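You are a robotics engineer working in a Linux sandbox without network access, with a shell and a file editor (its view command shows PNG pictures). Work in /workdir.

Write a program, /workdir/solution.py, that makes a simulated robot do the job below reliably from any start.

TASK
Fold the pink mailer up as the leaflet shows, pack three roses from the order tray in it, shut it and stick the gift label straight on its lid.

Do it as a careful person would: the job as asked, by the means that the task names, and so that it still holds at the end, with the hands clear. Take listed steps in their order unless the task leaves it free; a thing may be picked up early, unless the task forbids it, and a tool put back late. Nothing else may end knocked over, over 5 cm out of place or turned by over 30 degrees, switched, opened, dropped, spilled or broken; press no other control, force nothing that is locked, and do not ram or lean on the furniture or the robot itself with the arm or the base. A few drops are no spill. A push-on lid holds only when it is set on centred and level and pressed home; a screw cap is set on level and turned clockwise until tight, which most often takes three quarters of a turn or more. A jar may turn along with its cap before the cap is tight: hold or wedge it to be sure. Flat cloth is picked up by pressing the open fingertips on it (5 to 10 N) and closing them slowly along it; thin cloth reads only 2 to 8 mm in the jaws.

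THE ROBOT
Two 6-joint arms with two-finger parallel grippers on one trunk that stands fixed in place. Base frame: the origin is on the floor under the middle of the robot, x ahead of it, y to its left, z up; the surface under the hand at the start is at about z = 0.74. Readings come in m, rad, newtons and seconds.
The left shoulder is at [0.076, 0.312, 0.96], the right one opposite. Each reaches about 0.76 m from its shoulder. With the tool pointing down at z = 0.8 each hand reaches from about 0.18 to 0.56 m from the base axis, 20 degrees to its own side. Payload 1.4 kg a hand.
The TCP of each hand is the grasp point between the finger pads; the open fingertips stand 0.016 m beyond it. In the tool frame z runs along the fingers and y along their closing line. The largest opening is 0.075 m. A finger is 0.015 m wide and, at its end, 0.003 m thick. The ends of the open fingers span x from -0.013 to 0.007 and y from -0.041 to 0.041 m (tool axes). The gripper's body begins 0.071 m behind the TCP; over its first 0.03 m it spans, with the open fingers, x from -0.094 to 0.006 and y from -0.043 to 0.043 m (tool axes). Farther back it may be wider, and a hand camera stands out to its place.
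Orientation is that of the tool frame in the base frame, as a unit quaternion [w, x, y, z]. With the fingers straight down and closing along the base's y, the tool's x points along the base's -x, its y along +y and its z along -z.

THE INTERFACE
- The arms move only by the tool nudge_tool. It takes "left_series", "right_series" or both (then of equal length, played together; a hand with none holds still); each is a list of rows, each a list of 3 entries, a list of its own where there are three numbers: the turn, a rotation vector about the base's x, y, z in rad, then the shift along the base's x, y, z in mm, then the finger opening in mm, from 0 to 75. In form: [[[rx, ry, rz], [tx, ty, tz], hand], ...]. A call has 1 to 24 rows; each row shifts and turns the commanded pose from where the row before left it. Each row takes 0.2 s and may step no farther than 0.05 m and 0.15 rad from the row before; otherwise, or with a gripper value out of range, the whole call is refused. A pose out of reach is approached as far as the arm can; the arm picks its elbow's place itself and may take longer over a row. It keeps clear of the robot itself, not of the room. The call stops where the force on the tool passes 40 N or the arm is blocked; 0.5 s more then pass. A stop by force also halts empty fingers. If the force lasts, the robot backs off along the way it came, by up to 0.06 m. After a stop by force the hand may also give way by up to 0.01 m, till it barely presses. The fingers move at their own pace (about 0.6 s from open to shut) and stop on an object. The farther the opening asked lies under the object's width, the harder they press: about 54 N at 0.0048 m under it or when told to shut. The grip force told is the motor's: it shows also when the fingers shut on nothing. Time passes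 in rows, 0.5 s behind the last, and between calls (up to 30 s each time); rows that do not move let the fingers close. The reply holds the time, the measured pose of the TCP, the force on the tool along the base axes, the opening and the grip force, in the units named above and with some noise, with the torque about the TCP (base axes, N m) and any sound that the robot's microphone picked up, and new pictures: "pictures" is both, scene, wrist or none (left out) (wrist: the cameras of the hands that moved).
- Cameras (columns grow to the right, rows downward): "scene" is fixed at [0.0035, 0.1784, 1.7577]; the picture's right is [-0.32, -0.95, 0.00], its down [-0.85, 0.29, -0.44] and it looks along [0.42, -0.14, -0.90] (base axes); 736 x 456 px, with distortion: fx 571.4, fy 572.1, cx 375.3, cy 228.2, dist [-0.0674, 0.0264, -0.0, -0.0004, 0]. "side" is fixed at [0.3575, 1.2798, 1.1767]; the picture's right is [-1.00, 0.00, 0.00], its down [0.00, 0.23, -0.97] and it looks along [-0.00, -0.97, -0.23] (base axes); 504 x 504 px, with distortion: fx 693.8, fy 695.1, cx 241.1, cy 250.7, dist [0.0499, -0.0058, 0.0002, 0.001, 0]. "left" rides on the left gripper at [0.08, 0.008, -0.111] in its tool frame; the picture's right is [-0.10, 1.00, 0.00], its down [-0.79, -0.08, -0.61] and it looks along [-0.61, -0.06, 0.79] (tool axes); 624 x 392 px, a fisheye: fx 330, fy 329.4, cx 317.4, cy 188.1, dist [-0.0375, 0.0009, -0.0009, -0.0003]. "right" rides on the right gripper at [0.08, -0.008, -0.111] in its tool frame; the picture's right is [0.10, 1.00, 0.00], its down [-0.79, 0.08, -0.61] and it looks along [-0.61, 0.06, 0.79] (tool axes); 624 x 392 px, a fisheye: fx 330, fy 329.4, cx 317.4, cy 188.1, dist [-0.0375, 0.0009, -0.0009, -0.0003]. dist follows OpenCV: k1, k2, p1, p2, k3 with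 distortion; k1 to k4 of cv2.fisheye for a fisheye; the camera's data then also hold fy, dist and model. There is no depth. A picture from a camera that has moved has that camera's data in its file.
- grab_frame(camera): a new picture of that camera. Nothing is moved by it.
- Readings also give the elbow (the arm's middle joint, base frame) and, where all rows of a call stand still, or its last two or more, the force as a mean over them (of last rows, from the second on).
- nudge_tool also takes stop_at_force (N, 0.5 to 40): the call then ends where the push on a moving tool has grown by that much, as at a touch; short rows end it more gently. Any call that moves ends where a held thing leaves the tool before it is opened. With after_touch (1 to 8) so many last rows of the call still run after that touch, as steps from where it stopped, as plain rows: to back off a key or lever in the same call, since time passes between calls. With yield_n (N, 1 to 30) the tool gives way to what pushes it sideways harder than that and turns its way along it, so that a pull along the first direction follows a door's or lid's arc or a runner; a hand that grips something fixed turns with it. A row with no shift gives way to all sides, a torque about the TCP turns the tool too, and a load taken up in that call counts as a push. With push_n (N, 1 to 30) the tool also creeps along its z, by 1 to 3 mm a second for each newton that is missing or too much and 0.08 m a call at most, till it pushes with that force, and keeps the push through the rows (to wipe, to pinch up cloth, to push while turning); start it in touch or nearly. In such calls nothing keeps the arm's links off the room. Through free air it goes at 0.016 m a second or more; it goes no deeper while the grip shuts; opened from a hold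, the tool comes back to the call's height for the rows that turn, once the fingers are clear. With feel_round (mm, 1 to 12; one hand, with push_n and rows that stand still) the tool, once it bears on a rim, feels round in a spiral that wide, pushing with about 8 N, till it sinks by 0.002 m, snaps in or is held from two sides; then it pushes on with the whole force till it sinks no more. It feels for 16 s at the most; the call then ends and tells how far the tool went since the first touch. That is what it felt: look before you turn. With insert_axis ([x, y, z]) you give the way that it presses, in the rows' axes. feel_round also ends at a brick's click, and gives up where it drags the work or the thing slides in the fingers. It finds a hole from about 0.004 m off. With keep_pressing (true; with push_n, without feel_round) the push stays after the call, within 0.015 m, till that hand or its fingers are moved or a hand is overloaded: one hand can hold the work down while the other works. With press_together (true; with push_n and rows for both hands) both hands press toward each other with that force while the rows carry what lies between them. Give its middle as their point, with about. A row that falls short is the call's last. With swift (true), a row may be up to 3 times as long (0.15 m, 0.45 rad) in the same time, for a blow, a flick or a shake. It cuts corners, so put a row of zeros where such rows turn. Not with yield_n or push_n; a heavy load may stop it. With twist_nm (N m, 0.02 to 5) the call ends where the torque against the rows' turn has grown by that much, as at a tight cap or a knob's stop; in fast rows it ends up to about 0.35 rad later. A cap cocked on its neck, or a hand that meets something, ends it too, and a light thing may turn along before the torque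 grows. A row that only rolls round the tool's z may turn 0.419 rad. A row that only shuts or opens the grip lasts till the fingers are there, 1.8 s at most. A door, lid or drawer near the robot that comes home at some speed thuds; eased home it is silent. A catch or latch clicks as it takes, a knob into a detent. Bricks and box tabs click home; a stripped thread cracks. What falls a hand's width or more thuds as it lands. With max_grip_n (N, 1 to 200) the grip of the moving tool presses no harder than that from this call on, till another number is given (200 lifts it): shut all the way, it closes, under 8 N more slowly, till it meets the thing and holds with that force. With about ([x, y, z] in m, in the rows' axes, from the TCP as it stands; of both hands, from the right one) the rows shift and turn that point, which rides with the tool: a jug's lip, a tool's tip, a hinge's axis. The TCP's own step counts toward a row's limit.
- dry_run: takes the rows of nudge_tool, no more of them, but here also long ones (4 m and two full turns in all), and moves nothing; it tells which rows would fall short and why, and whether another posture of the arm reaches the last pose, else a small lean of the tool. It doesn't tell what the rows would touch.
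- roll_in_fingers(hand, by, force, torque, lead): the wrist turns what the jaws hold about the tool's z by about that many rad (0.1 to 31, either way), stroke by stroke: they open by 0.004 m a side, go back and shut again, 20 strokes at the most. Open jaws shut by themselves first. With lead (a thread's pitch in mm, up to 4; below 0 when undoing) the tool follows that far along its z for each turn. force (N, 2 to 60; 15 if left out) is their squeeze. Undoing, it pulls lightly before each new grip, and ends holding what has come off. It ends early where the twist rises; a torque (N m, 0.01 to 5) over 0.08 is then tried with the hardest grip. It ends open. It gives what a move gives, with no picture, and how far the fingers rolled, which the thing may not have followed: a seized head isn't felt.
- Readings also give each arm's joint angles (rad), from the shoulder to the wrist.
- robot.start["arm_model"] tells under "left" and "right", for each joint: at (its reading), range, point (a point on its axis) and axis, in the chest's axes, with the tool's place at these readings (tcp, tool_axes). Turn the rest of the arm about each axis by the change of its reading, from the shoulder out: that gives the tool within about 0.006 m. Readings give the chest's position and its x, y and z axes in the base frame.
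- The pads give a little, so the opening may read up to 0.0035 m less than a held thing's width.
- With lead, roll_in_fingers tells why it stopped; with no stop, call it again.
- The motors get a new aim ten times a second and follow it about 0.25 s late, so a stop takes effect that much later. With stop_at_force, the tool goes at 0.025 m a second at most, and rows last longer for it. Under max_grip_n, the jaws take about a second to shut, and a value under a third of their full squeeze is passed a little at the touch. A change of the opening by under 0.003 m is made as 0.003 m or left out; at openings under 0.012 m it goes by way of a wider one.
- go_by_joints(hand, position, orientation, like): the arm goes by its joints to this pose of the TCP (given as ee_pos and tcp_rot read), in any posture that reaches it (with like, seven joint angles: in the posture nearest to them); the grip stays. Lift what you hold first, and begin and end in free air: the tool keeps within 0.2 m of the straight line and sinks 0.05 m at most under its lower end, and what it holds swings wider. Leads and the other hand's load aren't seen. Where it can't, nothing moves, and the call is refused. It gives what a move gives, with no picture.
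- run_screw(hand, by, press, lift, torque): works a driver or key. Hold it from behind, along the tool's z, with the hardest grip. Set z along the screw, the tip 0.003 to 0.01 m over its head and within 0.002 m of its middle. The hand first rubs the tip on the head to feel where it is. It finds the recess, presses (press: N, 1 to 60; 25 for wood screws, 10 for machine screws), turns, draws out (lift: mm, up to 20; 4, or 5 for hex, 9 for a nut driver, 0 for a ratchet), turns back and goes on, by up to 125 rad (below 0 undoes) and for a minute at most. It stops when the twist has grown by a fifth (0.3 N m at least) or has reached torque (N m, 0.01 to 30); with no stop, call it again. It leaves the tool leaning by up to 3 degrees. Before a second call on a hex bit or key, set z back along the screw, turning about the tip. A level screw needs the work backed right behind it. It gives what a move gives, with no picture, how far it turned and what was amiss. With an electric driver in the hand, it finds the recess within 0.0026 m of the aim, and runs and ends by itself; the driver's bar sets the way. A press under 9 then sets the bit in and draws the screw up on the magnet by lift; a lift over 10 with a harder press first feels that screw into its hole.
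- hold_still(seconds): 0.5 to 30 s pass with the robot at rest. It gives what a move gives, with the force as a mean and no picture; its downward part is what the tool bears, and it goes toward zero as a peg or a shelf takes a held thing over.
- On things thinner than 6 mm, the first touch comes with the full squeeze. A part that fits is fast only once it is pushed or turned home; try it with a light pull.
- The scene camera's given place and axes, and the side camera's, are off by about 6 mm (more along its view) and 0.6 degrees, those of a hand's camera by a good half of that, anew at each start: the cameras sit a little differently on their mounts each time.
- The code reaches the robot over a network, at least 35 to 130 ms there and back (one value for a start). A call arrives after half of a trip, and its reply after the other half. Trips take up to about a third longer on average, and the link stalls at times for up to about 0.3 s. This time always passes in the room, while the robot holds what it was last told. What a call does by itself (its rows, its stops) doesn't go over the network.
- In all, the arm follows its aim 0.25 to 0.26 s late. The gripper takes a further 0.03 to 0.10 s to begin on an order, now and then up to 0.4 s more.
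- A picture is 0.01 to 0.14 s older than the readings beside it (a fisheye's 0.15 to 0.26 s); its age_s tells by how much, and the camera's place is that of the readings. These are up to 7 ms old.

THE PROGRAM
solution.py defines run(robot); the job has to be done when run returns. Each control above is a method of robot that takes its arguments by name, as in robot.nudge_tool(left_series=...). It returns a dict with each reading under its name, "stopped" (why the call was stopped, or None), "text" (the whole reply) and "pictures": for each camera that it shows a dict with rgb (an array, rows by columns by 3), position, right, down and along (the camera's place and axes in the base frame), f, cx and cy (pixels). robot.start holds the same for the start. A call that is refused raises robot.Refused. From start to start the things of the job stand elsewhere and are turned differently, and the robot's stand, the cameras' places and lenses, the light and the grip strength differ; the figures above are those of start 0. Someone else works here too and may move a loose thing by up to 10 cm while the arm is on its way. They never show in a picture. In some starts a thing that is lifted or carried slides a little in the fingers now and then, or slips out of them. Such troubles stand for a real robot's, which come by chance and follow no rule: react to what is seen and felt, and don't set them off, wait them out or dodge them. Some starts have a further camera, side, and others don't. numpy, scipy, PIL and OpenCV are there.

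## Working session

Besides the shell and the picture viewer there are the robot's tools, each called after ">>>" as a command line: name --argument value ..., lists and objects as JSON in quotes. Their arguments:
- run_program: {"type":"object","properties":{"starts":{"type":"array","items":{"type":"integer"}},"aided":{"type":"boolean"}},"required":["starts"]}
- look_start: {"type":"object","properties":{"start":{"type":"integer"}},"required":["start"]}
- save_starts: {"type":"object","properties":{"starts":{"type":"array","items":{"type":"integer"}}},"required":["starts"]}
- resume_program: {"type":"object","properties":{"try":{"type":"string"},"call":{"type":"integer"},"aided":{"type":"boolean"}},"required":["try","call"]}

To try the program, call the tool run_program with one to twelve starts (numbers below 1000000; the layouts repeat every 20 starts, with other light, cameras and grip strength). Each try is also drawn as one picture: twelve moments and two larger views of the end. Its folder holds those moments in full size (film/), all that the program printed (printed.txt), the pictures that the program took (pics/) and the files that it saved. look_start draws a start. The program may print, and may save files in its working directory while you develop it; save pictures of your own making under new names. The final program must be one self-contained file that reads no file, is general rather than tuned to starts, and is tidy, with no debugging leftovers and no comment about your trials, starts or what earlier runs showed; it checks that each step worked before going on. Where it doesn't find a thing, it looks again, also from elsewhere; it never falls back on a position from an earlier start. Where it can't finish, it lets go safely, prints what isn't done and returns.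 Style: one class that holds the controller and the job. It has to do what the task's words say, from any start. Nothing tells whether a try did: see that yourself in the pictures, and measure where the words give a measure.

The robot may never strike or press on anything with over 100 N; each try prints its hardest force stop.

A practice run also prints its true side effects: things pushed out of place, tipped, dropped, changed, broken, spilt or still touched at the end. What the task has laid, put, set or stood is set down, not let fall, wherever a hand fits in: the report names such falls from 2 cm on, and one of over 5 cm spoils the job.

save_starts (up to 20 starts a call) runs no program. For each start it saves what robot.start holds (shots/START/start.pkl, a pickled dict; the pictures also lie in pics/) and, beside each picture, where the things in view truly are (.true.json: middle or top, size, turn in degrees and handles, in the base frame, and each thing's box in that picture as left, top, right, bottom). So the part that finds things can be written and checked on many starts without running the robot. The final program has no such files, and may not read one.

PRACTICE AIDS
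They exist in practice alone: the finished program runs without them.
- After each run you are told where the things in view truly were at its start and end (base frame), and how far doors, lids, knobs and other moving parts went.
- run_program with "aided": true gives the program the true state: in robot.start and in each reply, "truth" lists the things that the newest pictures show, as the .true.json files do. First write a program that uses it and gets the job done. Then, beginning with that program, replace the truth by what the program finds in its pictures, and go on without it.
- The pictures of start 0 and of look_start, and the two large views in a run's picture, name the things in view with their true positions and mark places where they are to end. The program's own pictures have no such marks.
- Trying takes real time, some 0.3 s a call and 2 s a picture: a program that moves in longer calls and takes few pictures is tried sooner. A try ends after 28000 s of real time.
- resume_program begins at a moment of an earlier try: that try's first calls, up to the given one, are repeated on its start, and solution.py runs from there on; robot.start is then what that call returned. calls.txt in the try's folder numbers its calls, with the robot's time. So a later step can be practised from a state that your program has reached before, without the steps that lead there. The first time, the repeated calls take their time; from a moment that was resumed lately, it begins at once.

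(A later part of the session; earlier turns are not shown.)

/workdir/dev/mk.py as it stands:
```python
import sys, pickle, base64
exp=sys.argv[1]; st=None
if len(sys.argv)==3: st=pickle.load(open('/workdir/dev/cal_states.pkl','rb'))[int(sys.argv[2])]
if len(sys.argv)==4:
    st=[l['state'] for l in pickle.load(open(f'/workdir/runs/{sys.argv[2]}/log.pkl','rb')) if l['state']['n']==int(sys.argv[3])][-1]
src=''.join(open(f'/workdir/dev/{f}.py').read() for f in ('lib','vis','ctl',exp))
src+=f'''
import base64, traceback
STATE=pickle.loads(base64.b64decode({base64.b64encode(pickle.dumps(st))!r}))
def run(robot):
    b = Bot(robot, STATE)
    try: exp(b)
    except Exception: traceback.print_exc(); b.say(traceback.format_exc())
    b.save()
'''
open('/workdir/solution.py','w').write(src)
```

```bash
cd /workdir; ./lg | grep -v 'snap side $'; C=3 S=0.75 ./mo side 9
```

```text
061_start5
196 near(fw:6 lfe:-6 low:-6 lwt:-5 liw:-5) l [-28,86,37] d=[-6,1,-1] F=[-3,1,5] g=8.7 
197 near(fw:7 low:7 lwt:9 liw:8) l [-1,260,198] d=[-1,0,-2] F=[-5,-1,-1] g=0.0 
199 near(tk:3) r [58,-7,185] d=[4,1,1] F=[-8,-3,-2] g=44.9 
200 (-8.5,64.7,45,1) r [52,-11,176] d=[0,-3,-3] F=[7,4,2] g=44.9 tk=73
202 (5,90,45,2) r [24,-11,165] d=[3,-3,2] F=[5,2,4] g=44.9 bw=91 l=3 tk=88
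203 snap side tk=89
204 (15,110,45,2) r [8,-11,154] d=[2,-3,7] F=[5,1,5] g=44.9 l=13 tk=102
206 (30,113,45,2) r [-8,-10,133] d=[6,-2,3] F=[4,2,3] g=44.9 l=12 tk=118
208 (35,113,30,1) r [-1,-9,130] d=[19,-1,6] F=[5,3,3] g=30.3 box=(-2,1,0,0) l=15 tk=132
   !! ['stopped in row 5 (right hand): the held thing left the tool; the commanded pose is now the measured one']
210 (50,113,30,0) r [-6,-6,122] d=[28,2,20] F=[-1,0,2] g=30.1 box=(-8,2,1,0) l=27
Traceback (most recent call last):
  File "solution.py", line 637, in run
    try: b.exp()
         ~~~~~^^
  File "solution.py", line 651, in exp
    go(h, R(*a), tag=str(a)); s.snap('side')
    ~~^^^^^^^^^^^^^^^^^^^^^^
  File "solution.py", line 643, in go
    if not s.go(h, *P, pictures='wrist' if 'tag' in k else 'none', **k): raise RuntimeError
                                                                         ^^^^^^^^^^^^^^^^^^
RuntimeError
```

View /workdir/tmp/a.png

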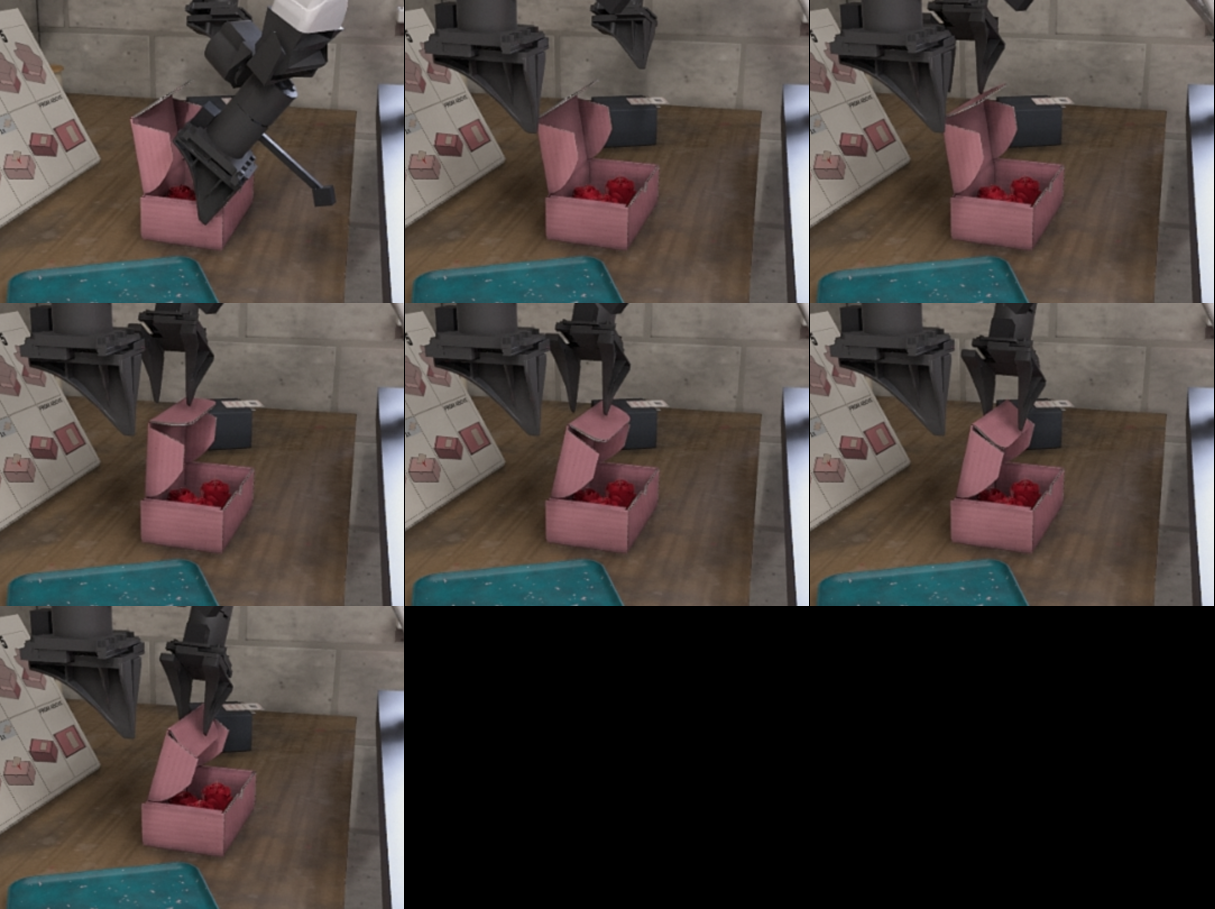

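```bash
cd /workdir && ls && ls src exp dev && wc -l src/*.py && cat mk.py && cat lg mo py
```

```text
dev
exp
lg
mk.py
mo
off.py
opt.py
pics
py
runs
shots
solution.py
src
start0
tmp
dev:
cal_states.pkl
calib.py
ctl.py
e1.py
e2.py
e3.py
e4.py
e5.py
jerr.py
lib.py
lib0.py
mk.py
mont.py
vis.py

exp:
x1.py
x10.py
x11.py
x12.py
x13.py
x14.py
x15.py
x16.py
x17.py
x18.py
x19.py
x2.py
x20.py
x21.py
x22.py
x23.py
x3.py
x4.py
x5.py
x6.py
x7.py
x8.py
x9.py

src:
a_head.py
b_room.py
f_fold.py
z_dev.py
  336 src/a_head.py
   39 src/b_room.py
  172 src/f_fold.py
   92 src/z_dev.py
  639 total
"""mk.py EXP [START | RUN CALL]"""
import sys, pickle, base64, glob
def source(): return ''.join(open(f).read() for f in sorted(glob.glob('/workdir/src/[a-y]_*.py')))
if __name__ == '__main__':
    st = None
    if len(sys.argv) == 3:
        st = {'by': [(pickle.load(open(f'/workdir/shots/{n}/start.pkl', 'rb'))['left_ee_pos'], dict(error={1: c['err']['left'], -1: c['err']['right']}, droop={1: c['bias']['left'], -1: c['bias']['right']})) for n, c in pickle.load(open('/workdir/dev/cal_states.pkl', 'rb')).items()]}
    if len(sys.argv) == 4:
        st = [l['state'] for l in pickle.load(open(glob.glob(f'/workdir/runs/{sys.argv[2]}*')[0] + '/log.pkl', 'rb')) if l['n'] == int(sys.argv[3])][-1]
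    src = source() + open('/workdir/src/z_dev.py').read() + open(f'/workdir/exp/{sys.argv[1]}.py').read() + f'\nSTATE = {base64.b64encode(pickle.dumps(st))!r}\n'
    compile(src, 'solution.py', 'exec'); open('/workdir/solution.py', 'w').write(src)
#!/bin/bash
for r in $(ls /workdir/runs | tail -${1:-1}); do echo $r; cut -c1-330 /workdir/runs/$r/log.txt | tail -${T:-999}; done
#!/bin/bash
# mo CAM N : montage of the last N pictures of a camera of the last run
d=/workdir/runs/$(ls /workdir/runs | tail -1); [ -n "$R" ] && d=$(ls -d /workdir/runs/$R*)
python3 - $1 $(ls $d/pics/*$1.png | tail -$2 | head -${H:-99}) <<'PY'
import sys, os, cv2; sys.path.insert(0, '/workdir/dev'); from mont import mont
s = float(os.environ.get('S', 0.7)); c = int(os.environ.get('C', 4))
if sys.argv[1] == 'side': mont([cv2.imread(f)[130:400, 70:430] for f in sys.argv[2:]], '/workdir/tmp/a.png', c, int(540 * s), int(405 * s))
else: mont(sys.argv[2:], '/workdir/tmp/a.png', c, int(624 * s), int(392 * s))
PY
#!/bin/bash
cd /workdir; PYTHONPATH=$PYTHONPATH:/workdir python3 "$@"
```

```bash
cd /workdir && cat src/a_head.py src/b_room.py
```

```text
"""Folds the pink mailer, packs three roses in it, shuts it and sticks the gift label on its lid.

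Poses of the robot are in metres in the base frame. Places on the mailer are in millimetres in its own frame:
u toward the lid, v to the left, z up from the table. Angles of creases and of the hands are in degrees.
A hand's side is +1 (left) or -1 (right); its moves are written for the left hand and mirrored for the right.
"""
from collections import namedtuple
from itertools import product

import cv2
import numpy as np
from scipy.optimize import least_squares
from scipy.spatial.transform import Rotation

LEFT, RIGHT = 1, -1
FRONT, BACK = -1, 1
NAME = {LEFT: 'left', RIGHT: 'right'}
TABLE = 0.74

# The arm: joint ranges, motor stiffness, give behind the encoders, and the tool and camera on the wrist.
DOWN = np.diag([-1., 1., -1.])
TOOL = np.array([0.044, 0., 0.1663])
JOINT_LOW = np.array([-2.5, -1.535, 0.45, -1.535, -1.535, -2.059])
JOINT_HIGH = np.array([2.5, 2.059, 3.054, 1.535, 1.535, 2.059])
STIFFNESS = np.array([80., 80., 80., 10., 10., 10.])
GIVE = np.array([.0005, .0006, .0006, .004, .005, .004])
# Errors of the readings (usual value, spread): joint offsets, camera mount, sag, backlash, gains, stand.
ERROR = np.r_[np.zeros(18), -3.8e-3, -1.8e-3, -.7e-3, -1.2e-3, -1e-3, -1.4e-3, np.zeros(5), -.005, np.zeros(5)]
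ERROR_SPREAD = np.r_[.01, .02, .02, .04, .025, .025, [.003] * 3, [.005] * 3, 1e-5, .002, .002, .01, .02, 1e-5,
                     [.001] * 6, [.004] * 6, [.007] * 3, .02, .02]
# The hand as balls (x, y, height over the fingertips, radius; mm): one finger, with its pad at y = 0, and the rest.
FINGER = np.vstack([np.linspace((3, 1.5, 2, 2), (-7, 13, 66, 13), 8), np.linspace((-3, 1.5, 2, 2), (-38, 8, 42, 8), 7),
                    [(-55, 10, 55, 10), (-76, 13, 70, 13)]])
HAND = np.array([*product((-81, -56, -32, -7), (-30, 0, 30), (88,), (13,)), *product((-44,), (0,), (125, 155, 190), (32,)),
                 (85, 0, 130, 21), (50, 0, 135, 12), (20, 0, 135, 12)])
TRUNK = (np.array([-0.1, 0., 0.4]), 0., np.array([0.26, 0.45, 0.445]))

# The mailer's panels: the panel it hangs on, the way it points when flat, and its crease's distance that way.
CREASES = {('wall', FRONT): ('base', (-1, 0), 54.), ('wall', BACK): ('base', (1, 0), 54.),
           'lid': (('wall', BACK), (1, 0), 111.3), 'tuck': ('lid', (1, 0), 215.5)}
for _side in (LEFT, RIGHT):
    CREASES.update({('ear', FRONT, _side): (('wall', FRONT), (0, _side), 85.),
                    ('ear', BACK, _side): (('wall', BACK), (0, _side), 85.),
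                    ('outer', _side): ('base', (0, _side), 88.3),
                    ('top', _side): (('outer', _side), (0, _side), 145.3),
                    ('inner', _side): (('top', _side), (0, _side), 152.1),
                    ('wing', _side): ('lid', (0, _side), 76.4)})
# Their outlines on the flat blank: the left halves of the middle panels, and the panels on the left.
HALVES = {'base': [(-54, 88.3), (54, 88.3)], ('wall', BACK): [(54, 85), (111.3, 85)],
          ('wall', FRONT): [(-101, 4), (-110.7, 11), (-110.7, 85), (-54, 85)], 'lid': [(111.3, 76.4), (215.5, 76.4)],
          'tuck': [(215.5, 73), (247, 72), (256, 69), (263, 62), (266.5, 52)]}
OUTLINE = {panel: np.array(half + [(u, -v) for u, v in half[::-1]]) for panel, half in HALVES.items()}
for _side in (LEFT, RIGHT):
    _ear = [(56.5, 85), (60, 134.5), (92, 134.5), (107, 110), (109, 85)]
    for _panel, _corners in {('ear', BACK): _ear, ('ear', FRONT): [(-u, v) for u, v in _ear[::-1]],
                             ('outer',): [(-55, 88.3), (-55, 145.3), (55, 145.3), (55, 88.3)],
                             ('top',): [(-51, 145.3), (-51, 152.1), (51, 152.1), (51, 145.3)],
                             ('inner',): [(-51, 152.1), (-48.5, 207), (48.5, 207), (51, 152.1)],
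                             ('wing',): [(113, 76.4), (121, 96), (136, 111), (158, 125), (192, 125), (207, 76.4)]}.items():
        OUTLINE[(*_panel, _side)] = np.array(_corners[::_side]) * [1., _side]

# A point of a hand's path: where the fingertip is, the tool's axes, the opening, the force that it exerts,
# which fingertip is meant (+1 or -1 along the tool's y, 0 for their middle), and the mm per row on the way there.
Way = namedtuple('Way', 'point axes gap force finger speed')


class Packer:
    """The controller and the job."""

    class Failed(Exception):
        """A step could not be done."""

    def __init__(self, robot):
        self.robot = robot
        self.reply = robot.start
        self.error = {side: ERROR.copy() for side in NAME}
        self.droop = {side: np.zeros(6) for side in NAME}
        self.command, self.aim, self.heading, self.way, self.opening = {}, {}, {}, {}, {}
        for side in NAME:
            self.opening[side] = self.gap(side)
            self.resync(side)
        self.origin, self.yaw = np.array([0., 0., TABLE]), 0.
        self.fold = dict.fromkeys(CREASES, 0.)
        self.springback = 19.

    # ------------------------------------------------------------------ kinematics

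    @staticmethod
    def rot(axis, angle):
        """Rotation by angle (rad) about the axis of that index."""
        c, s = np.cos(angle), np.sin(angle)
        return np.array([[[1, 0, 0], [0, c, -s], [0, s, c]], [[c, 0, s], [0, 1, 0], [-s, 0, c]],
                         [[c, -s, 0], [s, c, 0], [0, 0, 1]]][axis])

    @staticmethod
    def matrix(vector):
        return cv2.Rodrigues(np.array(vector, float))[0]

    @staticmethod
    def vector(matrix):
        return Rotation.from_matrix(matrix).as_rotvec()

    @staticmethod
    def shoulder(side):
        return np.array([0.06, 0.3 * side, 0.96])

    def chain(self, side, q):
        """The TCP, the tool's axes, and each joint's axis and a point on it."""
        turn = self.rot(2, q[0])
        pitch = turn @ self.rot(1, q[1] + q[2] + q[3] - np.pi)
        upper = self.shoulder(side) + turn @ [0.02, 0, 0]
        elbow = upper + turn @ self.rot(1, q[1]) @ [0, 0, 0.264]
        fore = elbow + turn @ self.rot(1, q[1] + q[2] - np.pi / 2) @ [0.245, 0, 0.06]
        wrist = fore - 0.074 * pitch[:, 2]
        axes = pitch @ self.rot(0, q[4]) @ self.rot(2, q[5]) @ DOWN
        return (wrist + axes @ TOOL, axes, np.array([[0, 0, 1], *[turn[:, 1]] * 3, pitch[:, 0], -axes[:, 2]]),
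                np.array([self.shoulder(side), upper, elbow, fore, wrist, wrist]))

    def solve(self, side, tcp, axes):
        """Joint angles for poses of the TCP (any leading dimensions); a stretched elbow where out of reach."""
        wrist = tcp - axes @ TOOL - self.shoulder(side)
        turn = np.arctan2(wrist[..., 1], wrist[..., 0])
        c, s = np.cos(turn)[..., None], np.sin(turn)[..., None]
        m = axes @ DOWN
        ahead, across = c * m[..., 0, :] + s * m[..., 1, :], c * m[..., 1, :] - s * m[..., 0, :]
        pitch = np.arctan2(ahead[..., 2], m[..., 2, 2])
        x = np.hypot(wrist[..., 0], wrist[..., 1]) - 0.02 + 0.074 * np.sin(pitch)
        z = wrist[..., 2] + 0.074 * np.cos(pitch)
        upper, fore = 0.264, np.hypot(0.245, 0.06)
        bend = np.arccos(np.clip((x * x + z * z - upper ** 2 - fore ** 2) / (2 * upper * fore), -1, 1))
        lift = np.arctan2(x, z) - np.arctan2(fore * np.sin(bend), upper + fore * np.cos(bend))
        elbow = bend + np.arctan2(0.06, 0.245)
        return np.stack([turn, lift, elbow, pitch + np.pi - lift - elbow, -np.arcsin(np.clip(across[..., 2], -1, 1)),
                         np.arctan2(across[..., 0], across[..., 1])], -1)

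    def jacobian(self, side, q):
        tcp, _, axis, point = self.chain(side, q)
        return np.hstack([np.cross(axis, tcp - point), axis]).T

    def weight(self, side, q):
        """Torque of the arm's weight about each joint."""
        _, axes, axis, p = self.chain(side, q)
        middle = np.array([p[0], (p[1] + p[2]) / 2, (p[2] + p[3]) / 2, 0.2 * p[3] + 0.8 * p[4], p[4],
                           p[4] + axes @ [0.01, 0, 0.08]])
        mass = np.array([0, 1.47, 0.98, 0.47, 0.4, 0.6])[:, None]
        lever = np.cumsum((mass * middle)[::-1], 0)[::-1] - np.cumsum(mass[::-1], 0)[::-1] * p
        return 9.81 * (axis[:, 1] * lever[:, 0] - axis[:, 0] * lever[:, 1])

    def friction(self, side, q):
        """How far each moving joint trails its command."""
        return np.array([.005, .012 + .0008 * abs(self.weight(side, q)[1]), .0145, .01, .01, .009])

    def true_tool(self, side, q, heading, error):
        """Where the tool truly is at these readings."""
        q = (q + error[:6] + error[12:18] * self.weight(side, q) + error[18:24] * heading
             + error[24:30] * (q - [0, .7, 1.3, 1.1, 0, 0]))
        tcp, axes = self.chain(side, q)[:2]
        tilt = self.rot(0, error[33]) @ self.rot(1, error[34])
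        return tilt @ (tcp - self.shoulder(side)) + self.shoulder(side) + error[30:33], tilt @ axes

    def true_camera(self, side, q, heading, error):
        tcp, axes = self.true_tool(side, q, heading, error)
        mount = self.rot(2, np.pi / 2 + 0.0982 * side) @ self.rot(0, -0.6593)
        return tcp + axes @ (error[6:9] + [0.08, 0.008 * side, -0.1107]), axes @ self.matrix(error[9:12]) @ mount

    def joints_for(self, side, tcp, axes, heading):
        """The readings at which the tool truly has this pose."""
        ask, ask_axes = tcp, axes
        for _ in range(3):
            got, got_axes = self.true_tool(side, self.solve(side, ask, ask_axes), heading, self.error[side])
            ask, ask_axes = ask + tcp - got, axes @ got_axes.T @ ask_axes
        return self.solve(side, ask, ask_axes)

    # ------------------------------------------------------------------ readings

    def joints(self, side):
        r = self.reply[NAME[side] + '_joint angles']
        return np.array([-side * r[0], r[1], r[3], r[4], side * (r[5] - np.pi / 2), side * r[6]])

    def gap(self, side):
        return self.reply[NAME[side] + '_finger_gap'] * 1000

    def strain(self, side):
        """The joint angles less what the load bends them by, and where each joint stands in its play."""
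        q = self.joints(side)
        lag = self.solve(side, *self.command[side]) - q - self.droop[side]
        friction = 1.2 * self.friction(side, q)
        heading = np.clip(lag / friction, -1, 1)
        return q - (lag - heading * friction) * STIFFNESS * GIVE, heading

    def tool(self, side):
        return self.true_tool(side, *self.strain(side), self.error[side])

    def tip(self, side):
        """Where the working fingertip is, in the mailer's frame."""
        tcp, axes = self.tool(side)
        return self.to_mailer(tcp + axes @ [0, self.way[side].finger * self.gap(side) / 2000, 0.016])

    def to_base(self, point):
        return self.origin + np.asarray(point, float) @ self.rot(2, self.yaw).T / 1000

    def to_mailer(self, point):
        return (point - self.origin) @ self.rot(2, self.yaw) * 1000

    # ------------------------------------------------------------------ motion

    def at(self, side, point, turn=(0, 0, 0), gap=0, force=(0, 0, 0), finger=0, speed=30):
        """A Way in the mailer's frame; turn is the hand's spin and its lean toward +u and toward its own side."""
        frame, mirror = self.rot(2, self.yaw), np.array([1., side, 1.])
        spin, back, out = np.radians(turn)
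        axes = frame @ self.matrix([-side * out, back, 0]) @ self.rot(2, side * spin) @ DOWN
        return Way(self.to_base(mirror * point), axes, gap, frame @ (mirror * force), side * finger, speed)

    def resync(self, side):
        """Takes the measured pose as the commanded one, as the robot does at the start and after a stop."""
        q = self.joints(side)
        self.command[side] = (np.array(self.reply[NAME[side] + '_ee_pos']), self.chain(side, q)[1])
        self.aim[side], self.heading[side] = q, np.zeros(6)
        self.restart_path(side)

    def restart_path(self, side):
        tcp, axes = self.true_tool(side, self.aim[side], self.heading[side], self.error[side])
        self.way[side] = Way(tcp + 0.016 * axes[:, 2], axes, self.opening[side], np.zeros(3), 0, 30)

    def between(self, a, b, share):
        point, gap, force, finger = (x + (y - x) * share for x, y in
                                     ((a.point, b.point), (a.gap, b.gap), (a.force, b.force), (a.finger, b.finger)))
        return Way(point, self.matrix(self.vector(b.axes @ a.axes.T) * share) @ a.axes, gap, force, finger, b.speed)

    def row_count(self, a, b):
        turn = np.linalg.norm(self.vector(b.axes @ a.axes.T))
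        return int(np.ceil(max(np.linalg.norm(b.point - a.point) * 1000 / b.speed, turn / min(0.13, 0.015 * b.speed),
                               np.linalg.norm(b.force - a.force) / 3, 0.1)))

    def sample(self, paths):
        """Cuts the hands' paths into rows that are played together, easing into the last point."""
        steps, last = [], dict(self.way)
        legs = max(map(len, paths.values()))
        for k in range(legs):
            goal = {side: path[min(k, len(path) - 1)] for side, path in paths.items()}
            count = max(self.row_count(last[side], goal[side]) for side in paths)
            shares = np.arange(1., count + 1)
            if k == legs - 1 and count > 1 and max(way.speed for way in goal.values()) > 8:
                shares = np.r_[shares[:-1], count - 0.45, count - 0.15, count]
            steps += [{side: self.between(last[side], goal[side], share / count) for side in paths}
                      for share in shares]
            last = goal
        return steps

    def within_reach(self, side, way):
        """This Way, with the hand leaned and spun as far as the joints' ranges make it necessary."""
        for _ in range(60):
            q = self.solve(side, way.point - way.axes @ [0, way.finger * way.gap / 2000, 0.016], way.axes)
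            read = q - self.error[side][:6]
            over = read - np.clip(read, JOINT_LOW + 0.03, JOINT_HIGH - 0.03)
            if not over.any():
                break
            lean = -0.02 * np.sign(1 if over[2] < 0 else over[3]) * np.array([-np.sin(q[0]), np.cos(q[0]), 0])
            way = way._replace(axes=self.matrix(lean) @ way.axes @ self.rot(2, 0.02 * np.sign(over[5])))
        return way

    def drive(self, side, way, state, final):
        """The command that puts the soft arm on this Way: led by the joints' friction and by the force asked."""
        aim, heading, _, opening, _ = state
        way = self.within_reach(side, way)
        if abs(way.gap - opening) >= 3 and (way.gap >= 12 or way.gap == 0 or final):
            opening = way.gap
        arm = way.axes @ [0, way.finger * way.gap / 2000, 0.016]
        q = self.joints_for(side, way.point - arm, way.axes, heading)
        new_heading = np.clip(heading + (q - aim) / 0.002, -1, 1)
        q = q - self.error[side][18:24] * (new_heading - heading)
        torque = self.jacobian(side, q).T @ np.r_[way.force, np.cross(arm, way.force)]
        lead = self.droop[side] + new_heading * self.friction(side, q) + torque * (1 / STIFFNESS + GIVE)
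        command = self.chain(side, np.clip(q + lead, JOINT_LOW + 0.01, JOINT_HIGH - 0.01))[:2]
        return q, new_heading, command, opening, way

    def rows_for(self, steps):
        """The rows of nudge_tool for these steps, with the step's number and the hands' state after each row."""
        state = {side: (self.aim[side], self.heading[side], self.command[side], self.opening[side], self.way[side])
                 for side in steps[0]}
        rows = []
        for number, step in enumerate(steps):
            new = {side: self.drive(side, way, state[side], way.gap == steps[-1][side].gap)
                   for side, way in step.items()}
            shift = {side: new[side][2][0] - state[side][2][0] for side in step}
            turn = {side: self.vector(new[side][2][1] @ state[side][2][1].T) for side in step}
            parts = int(np.ceil(max(max(np.linalg.norm(shift[side]) / 0.049, np.linalg.norm(turn[side]) / 0.148, 0.1)
                                    for side in step)))
            for share in np.arange(1, parts + 1) / parts:
                row, after = {}, {}
                for side in step:
                    tcp, axes = state[side][2]
                    command = (tcp + shift[side] * share, self.matrix(turn[side] * share) @ axes)
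                    row[side] = [(turn[side] / parts).tolist(), (shift[side] * 1000 / parts).tolist(),
                                 float(np.clip(new[side][3], 0, 75))]
                    after[side] = (*new[side][:2], command, *new[side][3:])
                rows.append((row, number, after))
            state = new
        return rows

    def move(self, paths, hold=0, **options):
        """Plays the paths ({side: Ways}) together. Tells whether they ran to their ends."""
        steps = self.sample(paths)
        rows = self.rows_for(steps + steps[-1:] * hold)
        for first in range(0, len(rows), 24):
            batch = rows[first:first + 24]
            self.reply = self.robot.nudge_tool(
                **{NAME[side] + '_series': [row[side] for row, _, _ in batch] for side in paths}, **options)
            for side, state in batch[-1][2].items():
                self.aim[side], self.heading[side], self.command[side], self.opening[side], self.way[side] = state
            if self.reply['stopped'] or 'out of reach' in self.reply['text']:
                for side in NAME if self.reply['stopped'] else paths:
                    self.resync(side)
                return False
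        return True

    def go(self, side, *ways, **options):
        return self.move({side: list(ways)}, **options)

    # ------------------------------------------------------------------ the mailer's shape

    def frame(self, panel, fold):
        """Rotation and shift that take a panel from the flat blank to its place at these crease angles."""
        if panel == 'base':
            return np.eye(3), np.zeros(3)
        parent, (u, v), distance = CREASES[panel]
        turn = self.matrix(np.radians(fold[panel]) * np.array([v, -u, 0]))
        pivot = np.array([u * distance, v * distance, 1.5])
        outer_turn, outer_shift = self.frame(parent, fold)
        return outer_turn @ turn, outer_turn @ (pivot - turn @ pivot) + outer_shift

    def spot(self, panel, point, changed=None):
        """Where a point of the flat blank is, with some creases at other angles than now."""
        turn, shift = self.frame(panel, {**self.fold, **(changed or {})})
        return np.asarray(point, float) @ turn.T + shift


    # ------------------------------------------------------------------ room to move

    def posture(self, side, way):
        """The joint angles for a Way, and by how many mm (or half degrees) it is within reach."""
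        tcp = way.point - way.axes @ [0, way.finger * way.gap / 2000, 0.016]
        q = self.solve(side, tcp, way.axes)
        miss = np.linalg.norm(self.chain(side, q)[0] - tcp)
        read = q - self.error[side][:6]
        return q, 115 * min((read - JOINT_LOW).min(), (JOINT_HIGH - read).min()) - 1000 * miss

    def balls(self, side, q, gap):
        """Middles and radii of balls that fill the fingers, the hand and the arm, in this order."""
        tcp, axes, axis, point = self.chain(side, q)
        finger = FINGER + [0, gap / 2, 0, 0]
        hand = np.vstack([finger, finger * [1, -1, 1, 1], HAND]) / 1000
        arm = np.vstack([point[4] + 0.065 * axis[4], np.linspace(point[3], point[2], 6)])
        return (np.vstack([tcp + (hand[:, :3] * [1, 1, -1] + [0, 0, 0.016]) @ axes.T, arm]),
                np.r_[hand[:, 3], [0.038] * len(arm)])

    @staticmethod
    def off_block(points, half):
        """Distances of points from a block about the origin; negative inside."""
        beyond = np.abs(points) - half
        return np.linalg.norm(np.maximum(beyond, 0), axis=-1) + np.minimum(beyond.max(-1), 0)

    def off_thing(self, balls, thing):
        middle, yaw, half = thing
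        return 1000 * (self.off_block((balls[0] - middle) @ self.rot(2, yaw), half) - balls[1]).min()

    def off_panel(self, balls, panel, fold):
        turn, shift = self.frame(panel, fold)
        low, high = np.r_[OUTLINE[panel].min(0), 0], np.r_[OUTLINE[panel].max(0), 3]
        points = (self.to_mailer(balls[0]) - shift) @ turn
        return (self.off_block(points - (low + high) / 2, (high - low) / 2) - 1000 * balls[1]).min()

    @staticmethod
    def apart(a, b):
        return 1000 * (np.linalg.norm(a[0][:, None] - b[0], axis=2) - a[1][:, None] - b[1]).min()
```

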